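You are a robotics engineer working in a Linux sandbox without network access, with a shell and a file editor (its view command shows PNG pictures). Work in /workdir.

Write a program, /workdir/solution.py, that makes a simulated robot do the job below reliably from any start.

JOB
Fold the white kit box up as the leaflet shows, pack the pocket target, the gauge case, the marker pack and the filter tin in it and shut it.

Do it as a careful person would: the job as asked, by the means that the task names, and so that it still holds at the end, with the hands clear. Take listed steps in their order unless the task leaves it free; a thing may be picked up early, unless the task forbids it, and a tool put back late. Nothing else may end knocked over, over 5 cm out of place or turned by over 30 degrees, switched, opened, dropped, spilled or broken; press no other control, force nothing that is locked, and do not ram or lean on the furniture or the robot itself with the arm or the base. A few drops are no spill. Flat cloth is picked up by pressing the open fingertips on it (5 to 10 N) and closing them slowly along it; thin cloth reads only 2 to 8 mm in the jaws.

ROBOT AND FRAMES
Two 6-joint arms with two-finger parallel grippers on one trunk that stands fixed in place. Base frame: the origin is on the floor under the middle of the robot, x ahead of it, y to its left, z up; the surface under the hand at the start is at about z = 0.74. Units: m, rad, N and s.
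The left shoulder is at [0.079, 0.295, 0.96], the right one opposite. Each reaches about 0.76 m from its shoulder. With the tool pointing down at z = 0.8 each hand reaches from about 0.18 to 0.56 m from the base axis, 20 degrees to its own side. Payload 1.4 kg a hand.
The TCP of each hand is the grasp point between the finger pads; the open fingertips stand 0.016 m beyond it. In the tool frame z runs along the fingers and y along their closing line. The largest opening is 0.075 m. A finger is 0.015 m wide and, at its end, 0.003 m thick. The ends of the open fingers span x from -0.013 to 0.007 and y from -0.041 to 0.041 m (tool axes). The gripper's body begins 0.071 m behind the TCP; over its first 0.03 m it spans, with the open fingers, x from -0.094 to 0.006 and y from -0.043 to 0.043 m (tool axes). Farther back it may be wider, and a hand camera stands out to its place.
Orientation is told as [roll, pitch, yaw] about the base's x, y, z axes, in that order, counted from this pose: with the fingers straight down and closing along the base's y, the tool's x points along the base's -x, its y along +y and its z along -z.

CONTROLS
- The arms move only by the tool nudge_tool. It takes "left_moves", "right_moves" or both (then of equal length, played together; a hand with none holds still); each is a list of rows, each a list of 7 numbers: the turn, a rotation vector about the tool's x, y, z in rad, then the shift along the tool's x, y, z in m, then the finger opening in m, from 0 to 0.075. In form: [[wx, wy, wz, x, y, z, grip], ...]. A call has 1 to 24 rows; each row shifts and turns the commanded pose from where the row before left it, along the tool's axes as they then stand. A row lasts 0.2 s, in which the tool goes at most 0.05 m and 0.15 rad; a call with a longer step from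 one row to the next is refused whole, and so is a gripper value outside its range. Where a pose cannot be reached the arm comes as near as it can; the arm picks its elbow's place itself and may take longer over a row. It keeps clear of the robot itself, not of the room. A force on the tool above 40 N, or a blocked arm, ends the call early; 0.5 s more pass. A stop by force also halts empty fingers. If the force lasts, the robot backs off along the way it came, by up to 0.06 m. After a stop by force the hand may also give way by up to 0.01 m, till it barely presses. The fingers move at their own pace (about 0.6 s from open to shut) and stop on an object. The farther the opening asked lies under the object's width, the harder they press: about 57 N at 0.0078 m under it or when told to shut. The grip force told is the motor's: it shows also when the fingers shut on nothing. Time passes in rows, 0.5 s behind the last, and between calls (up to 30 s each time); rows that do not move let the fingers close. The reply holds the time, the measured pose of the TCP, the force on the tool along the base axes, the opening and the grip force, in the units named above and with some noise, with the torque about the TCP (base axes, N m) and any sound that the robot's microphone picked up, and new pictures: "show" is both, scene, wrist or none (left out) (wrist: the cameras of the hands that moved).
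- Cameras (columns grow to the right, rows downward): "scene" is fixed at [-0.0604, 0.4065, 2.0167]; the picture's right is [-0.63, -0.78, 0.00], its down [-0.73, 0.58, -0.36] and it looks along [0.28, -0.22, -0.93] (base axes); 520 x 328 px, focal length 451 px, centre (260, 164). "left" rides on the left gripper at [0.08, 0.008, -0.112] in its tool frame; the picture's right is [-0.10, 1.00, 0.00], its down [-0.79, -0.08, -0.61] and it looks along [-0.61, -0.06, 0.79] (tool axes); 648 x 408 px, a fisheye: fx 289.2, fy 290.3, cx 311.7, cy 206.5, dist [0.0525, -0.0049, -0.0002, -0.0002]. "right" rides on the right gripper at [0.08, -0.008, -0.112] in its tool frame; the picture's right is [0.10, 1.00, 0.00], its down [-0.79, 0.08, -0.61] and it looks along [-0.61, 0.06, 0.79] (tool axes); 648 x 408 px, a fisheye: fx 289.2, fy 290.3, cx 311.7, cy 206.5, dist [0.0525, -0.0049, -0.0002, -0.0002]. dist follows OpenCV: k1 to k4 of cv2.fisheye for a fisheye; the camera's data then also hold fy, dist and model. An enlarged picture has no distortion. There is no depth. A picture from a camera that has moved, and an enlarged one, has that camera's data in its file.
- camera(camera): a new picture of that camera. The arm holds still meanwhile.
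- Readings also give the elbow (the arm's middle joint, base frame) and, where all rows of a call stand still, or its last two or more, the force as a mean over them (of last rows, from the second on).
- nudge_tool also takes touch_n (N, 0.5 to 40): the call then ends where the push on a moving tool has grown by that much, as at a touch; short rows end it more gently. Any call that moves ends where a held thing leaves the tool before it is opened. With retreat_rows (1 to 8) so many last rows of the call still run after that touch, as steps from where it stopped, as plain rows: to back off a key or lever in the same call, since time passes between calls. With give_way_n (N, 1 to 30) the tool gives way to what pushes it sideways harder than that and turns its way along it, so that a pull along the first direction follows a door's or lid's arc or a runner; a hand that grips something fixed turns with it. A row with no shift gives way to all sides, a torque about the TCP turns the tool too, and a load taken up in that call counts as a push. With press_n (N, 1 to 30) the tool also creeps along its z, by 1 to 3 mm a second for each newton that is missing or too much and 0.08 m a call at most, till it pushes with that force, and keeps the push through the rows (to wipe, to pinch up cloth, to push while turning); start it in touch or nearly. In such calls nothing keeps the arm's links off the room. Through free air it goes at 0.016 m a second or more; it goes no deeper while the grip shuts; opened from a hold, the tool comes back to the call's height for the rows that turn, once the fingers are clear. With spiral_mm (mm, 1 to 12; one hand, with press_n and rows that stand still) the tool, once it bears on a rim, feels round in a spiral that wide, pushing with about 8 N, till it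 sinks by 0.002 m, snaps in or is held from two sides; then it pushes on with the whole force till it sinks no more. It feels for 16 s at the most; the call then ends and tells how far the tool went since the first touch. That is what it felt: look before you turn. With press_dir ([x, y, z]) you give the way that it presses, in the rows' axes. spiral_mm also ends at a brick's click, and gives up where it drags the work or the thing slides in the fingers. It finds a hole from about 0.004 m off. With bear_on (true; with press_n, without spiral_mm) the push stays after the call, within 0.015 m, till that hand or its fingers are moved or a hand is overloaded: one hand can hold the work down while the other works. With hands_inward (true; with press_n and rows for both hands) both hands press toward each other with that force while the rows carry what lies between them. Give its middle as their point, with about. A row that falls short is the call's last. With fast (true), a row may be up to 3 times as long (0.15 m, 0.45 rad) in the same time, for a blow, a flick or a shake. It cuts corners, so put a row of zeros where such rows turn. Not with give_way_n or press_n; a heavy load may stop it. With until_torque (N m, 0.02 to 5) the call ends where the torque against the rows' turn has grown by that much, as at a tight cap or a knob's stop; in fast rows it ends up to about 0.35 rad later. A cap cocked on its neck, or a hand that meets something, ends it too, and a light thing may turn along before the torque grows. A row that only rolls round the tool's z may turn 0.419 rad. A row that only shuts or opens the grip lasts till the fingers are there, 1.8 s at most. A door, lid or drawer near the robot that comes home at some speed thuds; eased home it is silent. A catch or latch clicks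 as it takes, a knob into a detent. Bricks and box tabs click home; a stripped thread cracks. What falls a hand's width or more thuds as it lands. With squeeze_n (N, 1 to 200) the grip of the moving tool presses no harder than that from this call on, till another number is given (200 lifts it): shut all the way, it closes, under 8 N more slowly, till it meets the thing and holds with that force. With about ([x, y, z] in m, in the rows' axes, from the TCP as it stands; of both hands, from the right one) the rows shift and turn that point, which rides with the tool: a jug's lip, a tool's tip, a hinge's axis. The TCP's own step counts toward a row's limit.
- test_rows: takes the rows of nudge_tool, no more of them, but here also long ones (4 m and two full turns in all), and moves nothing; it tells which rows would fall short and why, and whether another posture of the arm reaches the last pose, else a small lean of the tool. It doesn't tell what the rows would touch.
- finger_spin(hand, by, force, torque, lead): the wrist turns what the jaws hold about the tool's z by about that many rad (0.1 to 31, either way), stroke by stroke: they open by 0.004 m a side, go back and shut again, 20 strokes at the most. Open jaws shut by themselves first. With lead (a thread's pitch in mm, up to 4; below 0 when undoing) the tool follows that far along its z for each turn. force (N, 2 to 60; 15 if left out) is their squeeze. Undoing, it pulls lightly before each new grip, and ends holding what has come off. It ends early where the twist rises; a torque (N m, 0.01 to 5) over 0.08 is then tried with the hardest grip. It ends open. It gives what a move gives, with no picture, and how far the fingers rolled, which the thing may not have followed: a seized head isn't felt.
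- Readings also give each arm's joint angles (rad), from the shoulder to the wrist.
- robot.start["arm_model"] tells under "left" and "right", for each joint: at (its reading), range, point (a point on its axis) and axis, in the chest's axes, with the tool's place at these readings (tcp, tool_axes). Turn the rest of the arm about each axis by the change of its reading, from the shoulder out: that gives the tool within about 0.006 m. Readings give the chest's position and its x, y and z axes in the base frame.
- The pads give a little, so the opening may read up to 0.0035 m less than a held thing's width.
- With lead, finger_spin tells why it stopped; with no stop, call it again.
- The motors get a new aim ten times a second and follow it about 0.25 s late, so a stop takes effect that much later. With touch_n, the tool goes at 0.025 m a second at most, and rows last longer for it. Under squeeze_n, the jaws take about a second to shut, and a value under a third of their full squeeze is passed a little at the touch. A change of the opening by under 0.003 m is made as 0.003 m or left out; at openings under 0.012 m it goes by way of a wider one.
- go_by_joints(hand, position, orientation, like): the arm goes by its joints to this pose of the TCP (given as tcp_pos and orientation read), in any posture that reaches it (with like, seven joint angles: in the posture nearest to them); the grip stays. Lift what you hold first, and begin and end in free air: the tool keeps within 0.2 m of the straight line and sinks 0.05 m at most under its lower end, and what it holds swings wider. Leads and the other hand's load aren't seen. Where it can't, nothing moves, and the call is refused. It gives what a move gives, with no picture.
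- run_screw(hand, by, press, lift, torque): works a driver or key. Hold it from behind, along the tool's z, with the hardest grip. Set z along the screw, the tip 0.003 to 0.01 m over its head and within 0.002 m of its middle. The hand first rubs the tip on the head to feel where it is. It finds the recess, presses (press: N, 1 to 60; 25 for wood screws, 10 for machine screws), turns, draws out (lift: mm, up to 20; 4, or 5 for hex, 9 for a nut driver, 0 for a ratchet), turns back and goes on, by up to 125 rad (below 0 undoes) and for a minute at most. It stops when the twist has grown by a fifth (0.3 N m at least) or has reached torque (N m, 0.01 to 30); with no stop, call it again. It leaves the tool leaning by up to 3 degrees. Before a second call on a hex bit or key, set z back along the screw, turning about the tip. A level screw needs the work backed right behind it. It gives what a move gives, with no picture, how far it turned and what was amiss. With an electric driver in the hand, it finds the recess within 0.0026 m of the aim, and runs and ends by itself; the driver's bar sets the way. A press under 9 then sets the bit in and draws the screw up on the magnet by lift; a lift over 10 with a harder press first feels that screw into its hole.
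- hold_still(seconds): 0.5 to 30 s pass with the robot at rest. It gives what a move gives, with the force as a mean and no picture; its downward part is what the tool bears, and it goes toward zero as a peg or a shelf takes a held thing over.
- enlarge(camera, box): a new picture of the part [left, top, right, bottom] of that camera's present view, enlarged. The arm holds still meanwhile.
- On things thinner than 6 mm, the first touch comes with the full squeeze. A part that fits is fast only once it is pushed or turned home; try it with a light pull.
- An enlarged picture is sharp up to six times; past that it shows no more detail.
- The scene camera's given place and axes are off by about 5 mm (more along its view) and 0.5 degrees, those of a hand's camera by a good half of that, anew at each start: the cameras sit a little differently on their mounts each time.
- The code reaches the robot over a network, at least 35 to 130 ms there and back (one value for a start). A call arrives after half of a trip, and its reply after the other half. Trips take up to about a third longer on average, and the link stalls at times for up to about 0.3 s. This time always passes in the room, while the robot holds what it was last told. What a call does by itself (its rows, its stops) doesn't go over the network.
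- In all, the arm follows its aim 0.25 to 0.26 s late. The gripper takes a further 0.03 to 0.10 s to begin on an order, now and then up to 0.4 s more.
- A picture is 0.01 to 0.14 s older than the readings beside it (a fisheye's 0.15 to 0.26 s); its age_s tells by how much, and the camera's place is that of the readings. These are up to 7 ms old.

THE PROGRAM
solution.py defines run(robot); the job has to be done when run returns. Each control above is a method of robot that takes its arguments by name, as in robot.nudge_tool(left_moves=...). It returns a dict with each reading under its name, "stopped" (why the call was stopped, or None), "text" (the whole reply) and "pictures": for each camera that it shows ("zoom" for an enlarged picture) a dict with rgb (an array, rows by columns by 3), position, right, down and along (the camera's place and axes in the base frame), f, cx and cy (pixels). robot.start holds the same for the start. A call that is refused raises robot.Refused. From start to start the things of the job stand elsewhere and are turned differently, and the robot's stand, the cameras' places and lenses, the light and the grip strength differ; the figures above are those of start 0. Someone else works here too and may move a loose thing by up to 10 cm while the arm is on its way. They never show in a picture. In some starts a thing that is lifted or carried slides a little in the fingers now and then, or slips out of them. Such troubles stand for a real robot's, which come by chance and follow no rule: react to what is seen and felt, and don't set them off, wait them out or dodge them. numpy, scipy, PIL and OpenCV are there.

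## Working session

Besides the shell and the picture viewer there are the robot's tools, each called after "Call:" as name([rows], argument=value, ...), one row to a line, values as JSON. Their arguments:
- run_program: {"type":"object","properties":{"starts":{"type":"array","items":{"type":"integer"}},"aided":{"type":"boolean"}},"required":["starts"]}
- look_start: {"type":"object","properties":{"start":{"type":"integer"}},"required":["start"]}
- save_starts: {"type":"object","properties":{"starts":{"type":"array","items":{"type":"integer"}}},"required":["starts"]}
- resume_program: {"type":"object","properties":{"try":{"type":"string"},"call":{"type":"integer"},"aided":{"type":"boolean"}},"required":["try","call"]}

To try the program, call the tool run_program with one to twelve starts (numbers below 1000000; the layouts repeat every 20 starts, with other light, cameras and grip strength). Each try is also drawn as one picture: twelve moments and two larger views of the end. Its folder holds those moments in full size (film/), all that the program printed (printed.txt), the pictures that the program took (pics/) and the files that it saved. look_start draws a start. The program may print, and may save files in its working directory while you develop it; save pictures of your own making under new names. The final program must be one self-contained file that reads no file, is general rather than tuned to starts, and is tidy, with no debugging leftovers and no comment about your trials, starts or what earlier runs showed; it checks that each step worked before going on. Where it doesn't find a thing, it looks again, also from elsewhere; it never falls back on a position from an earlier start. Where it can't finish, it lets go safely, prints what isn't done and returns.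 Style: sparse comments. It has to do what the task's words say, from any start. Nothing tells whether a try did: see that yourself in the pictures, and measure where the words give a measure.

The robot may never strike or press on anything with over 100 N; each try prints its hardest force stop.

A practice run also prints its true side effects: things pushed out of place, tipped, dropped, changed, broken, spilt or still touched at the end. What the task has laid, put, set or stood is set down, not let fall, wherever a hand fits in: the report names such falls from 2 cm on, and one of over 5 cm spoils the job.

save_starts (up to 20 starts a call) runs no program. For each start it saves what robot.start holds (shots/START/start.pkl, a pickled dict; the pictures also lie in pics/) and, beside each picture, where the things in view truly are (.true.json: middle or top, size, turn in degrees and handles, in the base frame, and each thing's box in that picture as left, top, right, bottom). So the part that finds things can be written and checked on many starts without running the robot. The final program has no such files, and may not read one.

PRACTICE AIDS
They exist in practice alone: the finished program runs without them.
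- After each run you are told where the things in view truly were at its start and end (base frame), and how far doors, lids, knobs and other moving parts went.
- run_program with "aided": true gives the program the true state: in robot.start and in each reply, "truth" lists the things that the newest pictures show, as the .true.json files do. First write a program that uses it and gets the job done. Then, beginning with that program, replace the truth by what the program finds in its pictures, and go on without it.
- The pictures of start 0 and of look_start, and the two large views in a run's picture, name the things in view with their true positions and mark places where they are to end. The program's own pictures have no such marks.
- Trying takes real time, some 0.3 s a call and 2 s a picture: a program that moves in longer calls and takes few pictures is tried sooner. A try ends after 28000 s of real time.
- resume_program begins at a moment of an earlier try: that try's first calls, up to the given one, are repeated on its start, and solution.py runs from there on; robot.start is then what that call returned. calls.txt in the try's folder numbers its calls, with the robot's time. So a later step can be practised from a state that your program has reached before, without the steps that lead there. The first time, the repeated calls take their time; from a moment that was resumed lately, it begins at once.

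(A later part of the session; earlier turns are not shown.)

```bash
cd /workdir/src && wc -l *.py && cat a_geom.py c_arm.py
```

```text
  247 a_geom.py
  267 b_see.py
  315 c_arm.py
  292 d_fold.py
  550 e_job.py
 1671 total
"""Fold the white kit box, pack the four goods in it and shut it.

The hand cameras fit a hinged model of the card to its edges. Every step looks
first, acts on what it saw, and is done again until a new look shows it done.
Box coordinates are in mm from the middle of the base: X to its right side,
Y to the lid, Z up from the table. Angles are in degrees unless they are joints.
"""
import re
from contextlib import suppress
from copy import copy
from itertools import product

import cv2
import numpy as np
from scipy.ndimage import distance_transform_edt, map_coordinates
from scipy.optimize import least_squares
from scipy.spatial.transform import Rotation

MM = 0.001
TABLE = 0.74
HALF = 1.5 * MM  # half the card's thickness
UP = np.array([0.0, 0.0, 1.0])
DOWN = np.diag([-1.0, 1.0, -1.0])  # the tool's axes at orientation zero


class Fault(Exception):
    """A move was refused, stopped or fell short."""


class Unfinished(Exception):
    """A step cannot be completed."""


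# ---------------------------------------------------------------- geometry

def sin(deg):
    return np.sin(np.radians(deg))


def cos(deg):
    return np.cos(np.radians(deg))


def wrap(deg):
    return (deg + 180) % 360 - 180


def norm(v):
    return float(np.linalg.norm(v))


def unit(v):
    return np.asarray(v, float) / norm(v)


def skew(a):
    return np.array([[0, -a[2], a[1]], [a[2], 0, -a[0]], [-a[1], a[0], 0]])


def matrix(rotvec):
    return Rotation.from_rotvec(np.asarray(rotvec, float)).as_matrix()


def rotvec(R):
    return Rotation.from_matrix(R).as_rotvec()


def about(axis, deg):
    K = skew(axis)
    return np.eye(3) + sin(deg) * K + (1 - cos(deg)) * K @ K


def tool(along, camera_side):
    """Tool axes with the fingers along one direction and the camera toward another."""
    z = unit(along)
    x = unit(camera_side - z * (z @ camera_side))
    return np.array([x, np.cross(z, x), z]).T


def most(works, low, high):
    return next(filter(works, np.arange(high, low, -3.0)), low)


def inside(polygon, xy):
    a, b = polygon, np.roll(polygon, -1, 0)
    x, y = xy[:, :1], xy[:, 1:2]
    rise = np.where(b[:, 1] == a[:, 1], 1, b[:, 1] - a[:, 1])
    crossing = a[:, 0] + (y - a[:, 1]) * (b[:, 0] - a[:, 0]) / rise
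    return (((a[:, 1] > y) != (b[:, 1] > y)) & (x < crossing)).sum(1) % 2 == 1


# ---------------------------------------------------------------- the card

def blank_panels():
    """name: (parent, a point of its crease, the crease's axis, its outline on the flat blank)"""
    def both(*half):
        return list(half) + [(-x, y) for x, y in half[::-1]]

    panels = {
        'base': (None, None, None, both((91.5, -86.5), (91.5, 86.5))),
        'front': ('base', (0, -86.5), (-1, 0), both((92.5, -134.7), (92.5, -94), (91.2, -86.5))),
        'top': ('front', (0, -134.7), (-1, 0), both((88.7, -141.5), (88.7, -134.7))),
        'inner': ('top', (0, -141.5), (-1, 0), both(
            (32, -187.1), (34.5, -190.1), (65.5, -190.1), (68, -187.1), (85.7, -187.1), (88.7, -141.5))),
        'back': ('base', (0, 86.5), (1, 0), both((91.1, 86.5), (91.1, 134.7))),
        'lid': ('back', (0, 134.7), (1, 0), both((87.3, 134.7), (87.3, 297.5))),
        'flap': ('lid', (0, 297.7), (1, 0), both((81.6, 297.5), (70.3, 335.8))),
    }
    side = [(91.5, -83.2), (139, -83.2), (139, 83.2), (91.5, 83.2)]
    front_ear = [(94, -142.9), (127.2, -142.9), (137.1, -122.8), (137.1, -83.2), (94, -83.2)]
    back_ear = [(93.8, 83.2), (137.1, 83.2), (137.1, 118.3), (127, 138.4), (93.8, 138.4)]
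    wing = [(87.3, 140), (95, 141.8), (105.4, 149.6), (116.7, 164.8), (126.4, 183.8), (126.4, 274), (87.3, 290)]
    for end, s in (('R', 1), ('L', -1)):
        def mirror(outline):
            return [(s * x, y) for x, y in outline][::s]
        panels['side' + end] = ('base', (s * 91.5, 0), (0, -s), mirror(side))
        panels['fear' + end] = ('side' + end, (0, -83.2), (-1, 0), mirror(front_ear))
        panels['bear' + end] = ('side' + end, (0, 83.2), (1, 0), mirror(back_ear))
        panels['wing' + end] = ('lid', (s * 87, 0), (0, -s), mirror(wing))
    return panels


PANELS = blank_panels()
NAMES = list(PANELS)
OUTLINES = {name: np.array(panel[3]) * MM for name, panel in PANELS.items()}
SLOTS = [np.array([(a, -77.5), (b, -77.5), (b, -81.5), (a, -81.5)]) * MM for a, b in ((32, 68), (-68, -32))]


def hangs_on(panel, crease):
    return panel is not None and (panel == crease or hangs_on(PANELS[panel][0], crease))


def edge_samples(step=4 * MM):
    """Rows (panel, x, y, tangent x, tangent y, is it cut or a crease) round the panels of the flat blank."""
    rows = []
    for k, name in enumerate(NAMES):
        for outline in [OUTLINES[name]] + (SLOTS if name == 'base' else []):
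            for a, b in zip(outline, np.roll(outline, -1, 0)):
                n, t = round(norm(b - a) / step), unit(b - a)
                for f in (np.arange(n) + 0.5) / max(n, 1):
                    p = a + f * (b - a)
                    beyond = (p + 0.3 * MM * np.array([t[1], -t[0]]))[None]
                    joined = any(inside(OUTLINES[other], beyond)[0] for other in NAMES if other != name)
                    rows.append((k, *p, *t, not joined))
    return np.array(rows)


EDGES = edge_samples()
OWNER, CUT = EDGES[:, 0].astype(int), EDGES[:, 5] > 0
FACES = {name: 0.85 * EDGES[OWNER == k][::2, 1:3] + 0.15 * OUTLINES[name].mean(0) for k, name in enumerate(NAMES)}
MOVED_BY = {crease: np.array([hangs_on(name, crease) for name in NAMES]) for crease in NAMES}


class Crease:
    """A point of a crease, its axis, and how far from it a panel's edge lies."""

    def __init__(self, point, axis, up, width):
        self.point, self.axis, self.up, self.width = point, axis, up, width
        self.out = np.cross(up, axis)

    def way(self, deg):
        return self.out * cos(deg) + self.up * sin(deg)

    def edge(self, deg):
        return self.point + self.width * self.way(deg) - HALF * self.way(deg + 90)


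class Box:
    """Where the card lies on the table, and how far each crease is folded."""

    def __init__(self, pose, angles=()):
        self.pose = np.array(pose, float)
        self.angles = {**dict.fromkeys(NAMES[1:], 0.0), **dict(angles)}
        self.R = about(UP, self.pose[2])
        self.frames = {'base': (self.R, self.at(0, 0, 1.5))}
        for name in NAMES[1:]:
            parent, point, axis, _ = PANELS[name]
            R, t = self.frames[parent]
            Q, o = about([*axis, 0], self.angles[name]), np.r_[point, 0] * MM
            self.frames[name] = (R @ Q, t + R @ (o - Q @ o))

    def __getitem__(self, name):
        """A crease's angle; 'roll' is the wall top and the inner wall together."""
        return self.angles['top'] + self.angles['inner'] if name == 'roll' else self.angles[name]

    def bent(self, roll=None, **angles):
        if roll is not None:
            top = np.interp(roll, (0, 15, 50, 115, 180), (0, 4, 5, 39, 81))
            angles.update(top=top, inner=roll - top)
        return Box(self.pose, {**self.angles, **angles})

    def moved(self, pose):
        return Box(pose, self.angles)

    def at(self, X, Y, Z=0.0):
        return np.r_[self.pose[:2], TABLE] + self.way(X, Y, Z) * MM

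    def way(self, X, Y, Z=0.0):
        return self.R @ np.array([X, Y, Z], float)

    def local(self, p):
        return (p - self.at(0, 0)) @ self.R / MM

    def on(self, name, X, Y, Z=0.0):
        """Where a point of the flat blank has gone with its panel, and that panel's axes."""
        R, t = self.frames[name]
        return t + R @ np.array([X, Y, Z]) * MM, R

    def crease(self, name, edge):
        parent, point, axis, _ = ('front', (0, -139), (-1, 0), None) if name == 'roll' else PANELS[name]
        point, axis, edge = np.r_[point, 0.0], np.r_[axis, 0.0], np.r_[edge, 0.0]
        foot = point + axis * ((edge - point) @ axis)
        p, R = self.on(parent, *foot)
        return Crease(p, R @ axis, R @ UP, norm(edge - foot) * MM)

    def rim(self):
        """Points of the panels' edges, with their tangents, outward directions and panel normals."""
        R, t = (np.array(v)[OWNER] for v in zip(*self.frames.values()))
        points = t + np.einsum('nij,nj->ni', R[:, :, :2], EDGES[:, 1:3])
        tangents = np.einsum('nij,nj->ni', R[:, :, :2], EDGES[:, 3:5])
        return points, tangents, np.cross(tangents, R[:, :, 2]), R[:, :, 2]

    def shadow(self, eye, panels, cell, n):
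        """What these panels hide of the table from the eye, on a grid round the base's middle."""
        shape = np.zeros((2 * n + 1,) * 2, 'u1')
        for name in panels:
            R, t = self.frames[name]
            rays = t + OUTLINES[name] @ R[:, :2].T - eye
            corners = eye + rays * (eye[2] - TABLE) / np.maximum(-rays[:, 2:], 0.02) - self.at(0, 0)
            cv2.fillPoly(shape, [np.round((corners[:, 1::-1] / cell + n) * 16).astype('i4')], 1, shift=4)
        return shape > 0

    def cuts(self, eye, points, owner=None, reach=np.inf):
        """Whether the card crosses the rays through these points, within `reach` times their length."""
        hit = np.zeros(len(points), bool)
        for k, (name, (R, t)) in enumerate(self.frames.items()):
            e, Q = (eye - t) @ R, (points - t) @ R
            drop = e[2] - Q[:, 2]
            s = e[2] / np.where(np.abs(drop) < 1e-9, 1e-9, drop)
            xy = e[:2] + s[:, None] * (Q[:, :2] - e[:2])
            outline = OUTLINES[name]
            near = (s > 0) & (s < reach) & ~hit & (xy > outline.min(0)).all(1) & (xy < outline.max(0)).all(1)
            if owner is not None:
                near &= owner != k
            if near.any():
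                hit[near] = inside(outline, xy[near])
        return hit
# ---------------------------------------------------------------- the arms

JOINTS = [0, 1, 3, 4, 5, 6]
TIP = np.array([0, 0, 0.0143])
OPEN = 0.075
STAND_FRONT = 0.184
STIFFNESS = np.array([80.0, 80, 80, 10, 10, 10])
LINK_MASS = np.array([1.4, 1.0, 0.45, 0.4, 0.65])
USUAL_LOAD = np.array([7.5, 4.5, 0.6, 0])
NO_PUSH = np.zeros(6)
# Spread of an arm's errors: joint zeros, sag, backlash, camera shift and turn, stand tilt and shift.
ERROR_SPREAD = np.r_[[0.05] * 6, 0.004, 0.006, 0.012, 0.02, 0.003, [0.003] * 3, [0.006] * 3,
                     0.012, 0.012, 0.015, 0.015, 0.008]


def wrench(force, torque=(0, 0, 0)):
    return np.r_[force, torque]


def read_pose(reply, hand):
    R = Rotation.from_euler('xyz', reply[hand + '_orientation']).as_matrix() @ DOWN
    return np.array(reply[hand + '_tcp_pos'], float), R


class Chain:
    """An arm's nominal kinematics."""

    def __init__(self, start, hand):
        model = start['arm_model'][hand]
        C, origin = np.array(start['chest axes'], float).T, np.array(start['chest position'], float)
        self.zero = np.array(model['at'])[JOINTS]
        self.low, self.high = np.array(model['range'])[JOINTS].T
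        self.points = np.array(model['point'])[JOINTS] @ C.T + origin
        self.axes = np.array([unit(a) for a in np.array(model['axis'])[JOINTS] @ C.T])
        self.p = C @ np.array(model['tcp']) + origin
        self.R = Rotation.from_matrix(C @ np.array(model['tool_axes']).T).as_matrix()
        self.generators = [(skew(a), skew(a) @ skew(a)) for a in self.axes]

    def forward(self, q):
        """The TCP's pose, and a point and the direction of each joint's axis."""
        R, t, points, axes = np.eye(3), np.zeros(3), [], []
        for point, axis, (K, KK), d in zip(self.points, self.axes, self.generators, q - self.zero):
            points.append(R @ point + t)
            axes.append(R @ axis)
            Q = np.eye(3) + np.sin(d) * K + (1 - np.cos(d)) * KK
            t, R = t + R @ (point - Q @ point), R @ Q
        return R @ self.p + t, R @ self.R, np.array(points), np.array(axes)

    def inverse(self, p, R, q, beyond=0.0):
        for _ in range(40):
            at, axes_now, points, axes = self.forward(q)
            miss = np.r_[p - at, 0.2 * rotvec(R @ axes_now.T)]
            if miss @ miss < 1e-9:
                break
            J = np.vstack([np.cross(axes, at - points).T, 0.2 * axes.T])
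            d = J.T @ np.linalg.solve(J @ J.T + 1e-4 * np.eye(6), miss)
            q = np.clip(q + d * min(1, 0.4 / np.abs(d).max()), self.low - beyond, self.high + beyond)
        return q, norm(miss)


class Arm:
    """One soft arm: its readings, its command, and a model of where its fingertips truly are."""

    def __init__(self, start, name):
        self.name, self.chain = name, Chain(start, name)
        self.base = self.chain.points[0]
        self.errors = np.zeros(len(ERROR_SPREAD))
        self.q, self.backlash = np.array(start[name + '_joint angles'])[JOINTS], 0.0
        self.read(start)
        self.rebase()
        self.command, self.grip, self.adrift = read_pose(start, name), self.opening, False
        (p, R), (eye, axes) = self.command, camera_pose(start['pictures'][name])
        self.mount = R.T @ (eye - p), R.T @ axes

    def read(self, reply):
        if self.name + '_tcp_pos' in reply:
            guess = np.array(reply[self.name + '_joint angles'])[JOINTS]
            q = self.chain.inverse(*read_pose(reply, self.name), guess)[0]
            self.backlash = float(np.clip(self.backlash + (q[0] - self.q[0]) / 0.01, -1, 1))
            self.q, self.opening = q, reply[self.name + '_opening']
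            self.squeeze = reply[self.name + '_grasp_force']

    def rebase(self):
        self.goal, self.asked, self.lead, self.push = self.q, self.q, np.zeros(6), NO_PUSH

    def load(self, q):
        """Gravity's torque on the second to fifth joint."""
        p, R, points, axes = self.chain.forward(q)
        centres = np.vstack([(points[1:5] + points[2:6]) / 2, p + R @ [-0.044, 0, -0.1]])
        moments = np.cumsum((centres * LINK_MASS[:, None])[::-1], 0)[::-1]
        moments -= np.cumsum(LINK_MASS[::-1])[::-1, None] * points[1:]
        return -9.81 * (axes[1:5, 0] * moments[:4, 1] - axes[1:5, 1] * moments[:4, 0])

    def state(self, q=None):
        return (self.q, self.load(self.q), self.backlash) if q is None else (q, self.load(q), 0.0)

    def joint_errors(self, state, errors):
        _, load, backlash = state
        return errors[:6] + np.r_[errors[10] * backlash, errors[6:10] * (load - USUAL_LOAD), 0]

    def true_pose(self, state, errors):
        p, R = self.chain.forward(state[0] + self.joint_errors(state, errors))[:2]
        K = skew([errors[17], errors[18], 0])
        Q = np.eye(3) + K + K @ K / 2
        return self.base + Q @ (p - self.base) + errors[19:22], Q @ R

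    def camera(self, state, errors):
        p, R = self.true_pose(state, errors)
        return p + R @ (self.mount[0] + errors[11:14]), R @ matrix(errors[14:17]) @ self.mount[1]

    def tip(self):
        """Where the middle of the fingertips is."""
        p, R = self.true_pose(self.state(), self.errors)
        return p + R @ TIP, R

    def aim(self):
        """Where it was last sent."""
        p, R = self.true_pose(self.state(self.goal), self.errors)
        return p + R @ TIP, R

    def solve(self, tip, R, q):
        """Joint readings near q at which the fingertips truly have this pose, and how far that falls short."""
        Q = matrix([-self.errors[17], -self.errors[18], 0])
        p = self.base + Q @ (tip - R @ TIP - self.base - self.errors[19:22])
        offset = self.joint_errors(self.state(q), self.errors)
        true, miss = self.chain.inverse(p, Q @ R, q + offset, beyond=0.3)
        q = true - self.joint_errors(self.state(true - offset), self.errors)
        over = np.maximum(0, np.maximum(self.chain.low + 0.03 - q, q - self.chain.high + 0.03)).sum()
        return q, miss + 0.2 * (over + max(0, 0.42 - q[2]))

    def posture(self, tip, R):
        bearing = np.radians(self.bearing(tip))
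        roll = np.radians(wrap(np.degrees(np.arctan2(-R[1, 0] - R[0, 1], R[1, 1] - R[0, 0]) - bearing)))
        roll = np.clip(roll if self.name == 'left' else -roll, -2, 2)
        return self.solve(tip, R, np.array([bearing * self.chain.axes[0, 2], 0.6, 1.7, 0.7, 1.57, roll]))

    def bearing(self, p):
        return np.degrees(np.arctan2(p[1] - self.base[1], p[0] - self.base[0]))

    def reaches(self, pose):
        """Whether the arm gets there, and its command stays clear of the robot's stand."""
        q, miss = self.posture(*pose[:2])
        p, R = self.chain.forward(q + self.give(q, np.r_[pose[3], NO_PUSH] if len(pose) > 3 else NO_PUSH))[:2]
        body, camera = p + R @ TIP - R[:, 2] * 0.1, p + R @ self.mount[0]
        return (miss < 0.0005 and (body[0] - 0.043 * abs(R[0, 1]) > STAND_FRONT or body[2] > 0.95)
                and (camera[0] > STAND_FRONT + 0.01 or camera[2] > 0.878))

    def outward(self, p):
        return unit((p - self.base) * [1, 1, 0])

    def facing(self, p, lean=0.0, spin=0.0, sway=0.0):
        """Tool axes at p, leaning back toward this arm's own stand."""
        return (about(UP, self.bearing(p)) @ about([0, 1, 0], -lean) @ about([1, 0, 0], sway)
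                @ about(UP, spin) @ DOWN)

    def upright(self, p, lean=0.0, spin=0.0):
        """The steepest such tool that reaches p with room to spare."""
        spare = p + 0.03 * (self.outward(p) + UP)
        for lean in np.arange(lean, 56, 5.0):
            if self.reaches((spare, self.facing(p, lean, spin))):
                return self.facing(p, lean, spin)
        raise Fault(f'the {self.name} hand cannot reach {np.round(p, 3)}')

    def plan(self, waypoints, step=0.02, turn=0.1, grip=None, rest=0):
        """Rows (joints, grip, push) along straight lines through waypoints (tip, axes[, grip[, push]])."""
        (p0, R0), g0, F0 = self.aim(), self.grip if grip is None else grip, self.push
        q, rows = self.goal, []
        for p, R, *more in waypoints:
            g, F = more[0] if more else g0, np.r_[more[1], NO_PUSH][:6] if len(more) > 1 else NO_PUSH
            w = rotvec(R @ R0.T)
            n = int(max(norm(p - p0) / step, norm(w) / turn, norm((F - F0)[:3]) / 5) - 1e-6) + 1
            for f in np.arange(1, n + 1) / n:
                q, miss = self.solve(p0 + f * (p - p0), matrix(f * w) @ R0, q)
                if miss > 0.002:
                    raise Fault(f'the {self.name} hand cannot reach {np.round(p, 3)}')
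                rows.append((q, g0 + f * (g - g0), F0 + f * (F - F0)))
            p0, R0, g0, F0 = p, R, g, F
        return rows + rows[-1:] * rest

    def friction(self, q):
        """How far each joint trails its command."""
        load = np.abs(self.load(q))
        return np.array([0.0039, 0.0031 + 0.00138 * load[0], 0.0031 + 0.00125 * load[1], 0.0105, 0.009, 0.0075])

    def give(self, q, push):
        """How far the joints yield to a push of the fingertips."""
        p, R, points, axes = self.chain.forward(q)
        give = (np.cross(axes, p + R @ TIP - points) @ push[:3] + axes @ push[3:6]) / STIFFNESS
        return give * min(1, 0.1 / max(norm(give @ np.cross(axes, p - points)), 1e-9))

    def orders(self, rows):
        """What to ask of the joints so that they keep to the rows despite their friction and give."""
        orders, before, lead = [], self.goal, self.lead
        for q, grip, push in rows:
            lead, before = np.clip(lead + (q - before) / 0.0007, -1, 1), q
            asked = np.clip(q + lead * self.friction(q) + self.give(q, push),
                            self.chain.low + 0.005, self.chain.high - 0.005)
            orders.append((asked, q, lead, push, grip))
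        return orders

    def moves(self, orders):
        """The rows of nudge_tool for these orders, and the commanded pose that they end in."""
        (p0, R0), moves = self.command, []
        for asked, *_, grip in orders:
            p, R = self.chain.forward(asked)[:2]
            w, d = rotvec(R0.T @ R), R0.T @ (p - p0)
            k = min(1, 0.148 / max(norm(w), 1e-9), 0.049 / max(norm(d), 1e-9))
            p0, R0 = p0 + R0 @ d * k, R0 @ matrix(w * k)
            moves.append([float(v) for v in (*w * k, *d * k, np.clip(grip, 0, OPEN))])
        return moves, (p0, R0)


def calibrate(arm, shots, pose, fixed):
    """Fit an arm's errors, and unless fixed the blank's pose, to camera poses seen on the flat blank."""
    def misses(x):
        at = pose if fixed else x[-3:]
        R, origin = about(UP, at[2]), np.r_[at[:2], TABLE]
        out = [x[:-3], (x[-3:] - pose) * fixed]
        for state, eye, axes, weight in shots:
            p, Q = arm.camera(state, x[:-3] * ERROR_SPREAD)
            out.append(weight @ np.r_[R.T @ (p - origin) - eye, rotvec(R.T @ Q @ axes.T)])
        return np.concatenate(out)

    scale = np.r_[np.ones(len(ERROR_SPREAD)), 0.02, 0.02, 3]
    x = least_squares(misses, np.r_[arm.errors / ERROR_SPREAD, pose], x_scale=scale,
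                      loss='soft_l1', f_scale=2, max_nfev=15).x
    arm.errors = x[:-3] * ERROR_SPREAD
    return x[-3:]


class Motion:
    """Moves the fingertips along planned lines."""

    def __init__(self, robot):
        self.robot, self.reply, self.heard = robot, robot.start, ''
        self.left, self.right = self.arms = Arm(robot.start, 'left'), Arm(robot.start, 'right')

    def call(self, control, **arguments):
        try:
            self.reply = getattr(self.robot, control)(**arguments)
        except self.robot.Refused as refusal:
            raise Fault(str(refusal))
        self.heard += str(self.reply.get('heard') or '')
        for arm in self.arms:
            arm.read(self.reply)
        return self.reply

    def play(self, plans, loose=False, show=None, **options):
        """Run planned rows; with loose, go on where the fingers lose their hold."""
        n, i = max(map(len, plans.values())), 0
        orders = {arm: arm.orders(rows + rows[-1:] * (n - len(rows))) for arm, rows in plans.items()}
        while i < n:
            for arm in self.arms:
                if arm not in orders and arm.adrift and arm.push.any():  # a stop drops the other hand's push
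                    orders[arm] = [(arm.asked, arm.goal, arm.lead, arm.push, arm.grip)] * n
            sent = {arm: arm.moves(orders[arm][i:i + 24]) for arm in orders}
            pictures = {'show': show} if show and i + 24 >= n else {}
            reply = self.call('nudge_tool', **{arm.name + '_moves': sent[arm][0] for arm in sent},
                              **options, **pictures)
            trouble = reply['stopped'] or next((t for t in reply['text'].split('\n') if 'out of reach' in t), None)
            for arm in sent:
                arm.command = sent[arm][1]
                arm.asked, arm.goal, arm.lead, arm.push, arm.grip = orders[arm][i:i + 24][-1]
            for arm in self.arms:
                if reply['stopped'] or trouble and arm in plans:
                    arm.command, arm.adrift = read_pose(reply, arm.name), True
                if trouble and arm in plans:
                    arm.rebase()
            if not trouble:
                i += 24
            elif loose and 'left the tool' in trouble:
                row = re.search(r'row (\d+)', trouble)
                i += max(1, int(row[1]) - 1) if row else 24
            else:
                raise Fault(trouble)

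    def line(self, arm, waypoints, step=0.02, turn=0.1, grip=None, rest=0, **options):
        self.play({arm: arm.plan(waypoints, step, turn, grip, rest)}, **options)

    def swing(self, arm, tip, R, grip=None, rest=0, **options):
        """Go by the joints through free air. Rows only add up, so work starts from an absolute command."""
        if arm.adrift or 'show' not in options:
            p, Q = arm.command
            self.call('go_by_joints', hand=arm.name, position=p.tolist(),
                      orientation=Rotation.from_matrix(Q @ DOWN).as_euler('xyz').tolist())
            arm.adrift = False
        q0, (q1, miss) = arm.goal, arm.posture(tip, R)
        if miss > 0.002:
            raise Fault(f'the {arm.name} hand cannot reach {np.round(tip, 3)}')
        path = [arm.chain.forward(q0 + f * (q1 - q0)) for f in np.linspace(0, 1, 9)]
        n = 1 + int(8 * max(max(norm(a[0] - b[0]) / 0.04, norm(rotvec(a[1] @ b[1].T)) / 0.135)
                            for a, b in zip(path, path[1:])))
        rows = [(q0 + f * (q1 - q0), arm.grip if grip is None else grip, NO_PUSH) for f in np.arange(1, n + 1) / n]
        self.play({arm: rows + rows[-1:] * rest}, **options)

    def set_grip(self, arm, grip, rest=2, **options):
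        self.line(arm, [(*arm.aim(), grip, arm.push)], grip=grip, rest=rest, **options)

    def rise(self, arm, height=0.11):
        """Ease off and draw back along the fingers."""
        p, R = arm.tip()[0], arm.aim()[1]
        if arm.push.any():
            self.line(arm, [(p, R, arm.grip, UP * min(0, arm.push[2]) / 2)], loose=True)
        top = p + UP * 0.012 - R[:, 2] / max(0.5, -R[2, 2]) * max(0, TABLE + height - p[2])
        ways = [(top - d * arm.outward(p), R) for d in (0, 0.03, -0.03, 0.06, 0.1)]
        self.line(arm, [(p + UP * 0.012, R), next(filter(arm.reaches, ways), ways[0])], step=0.03, loose=True)

    def press(self, arm, p, R, force):
        """Stand the shut fingertips on a point and keep pressing."""
        self.swing(arm, p + UP * 0.09, R, grip=0)
        p = p + UP * 0.006 * norm(R[:2, 2])
        self.line(arm, [(p + UP * 0.004, R), (p, R, 0, -UP * 3), (p, R, 0, -UP * force)], step=0.015)

    def wait(self, seconds):
        self.call('hold_still', seconds=seconds)
```

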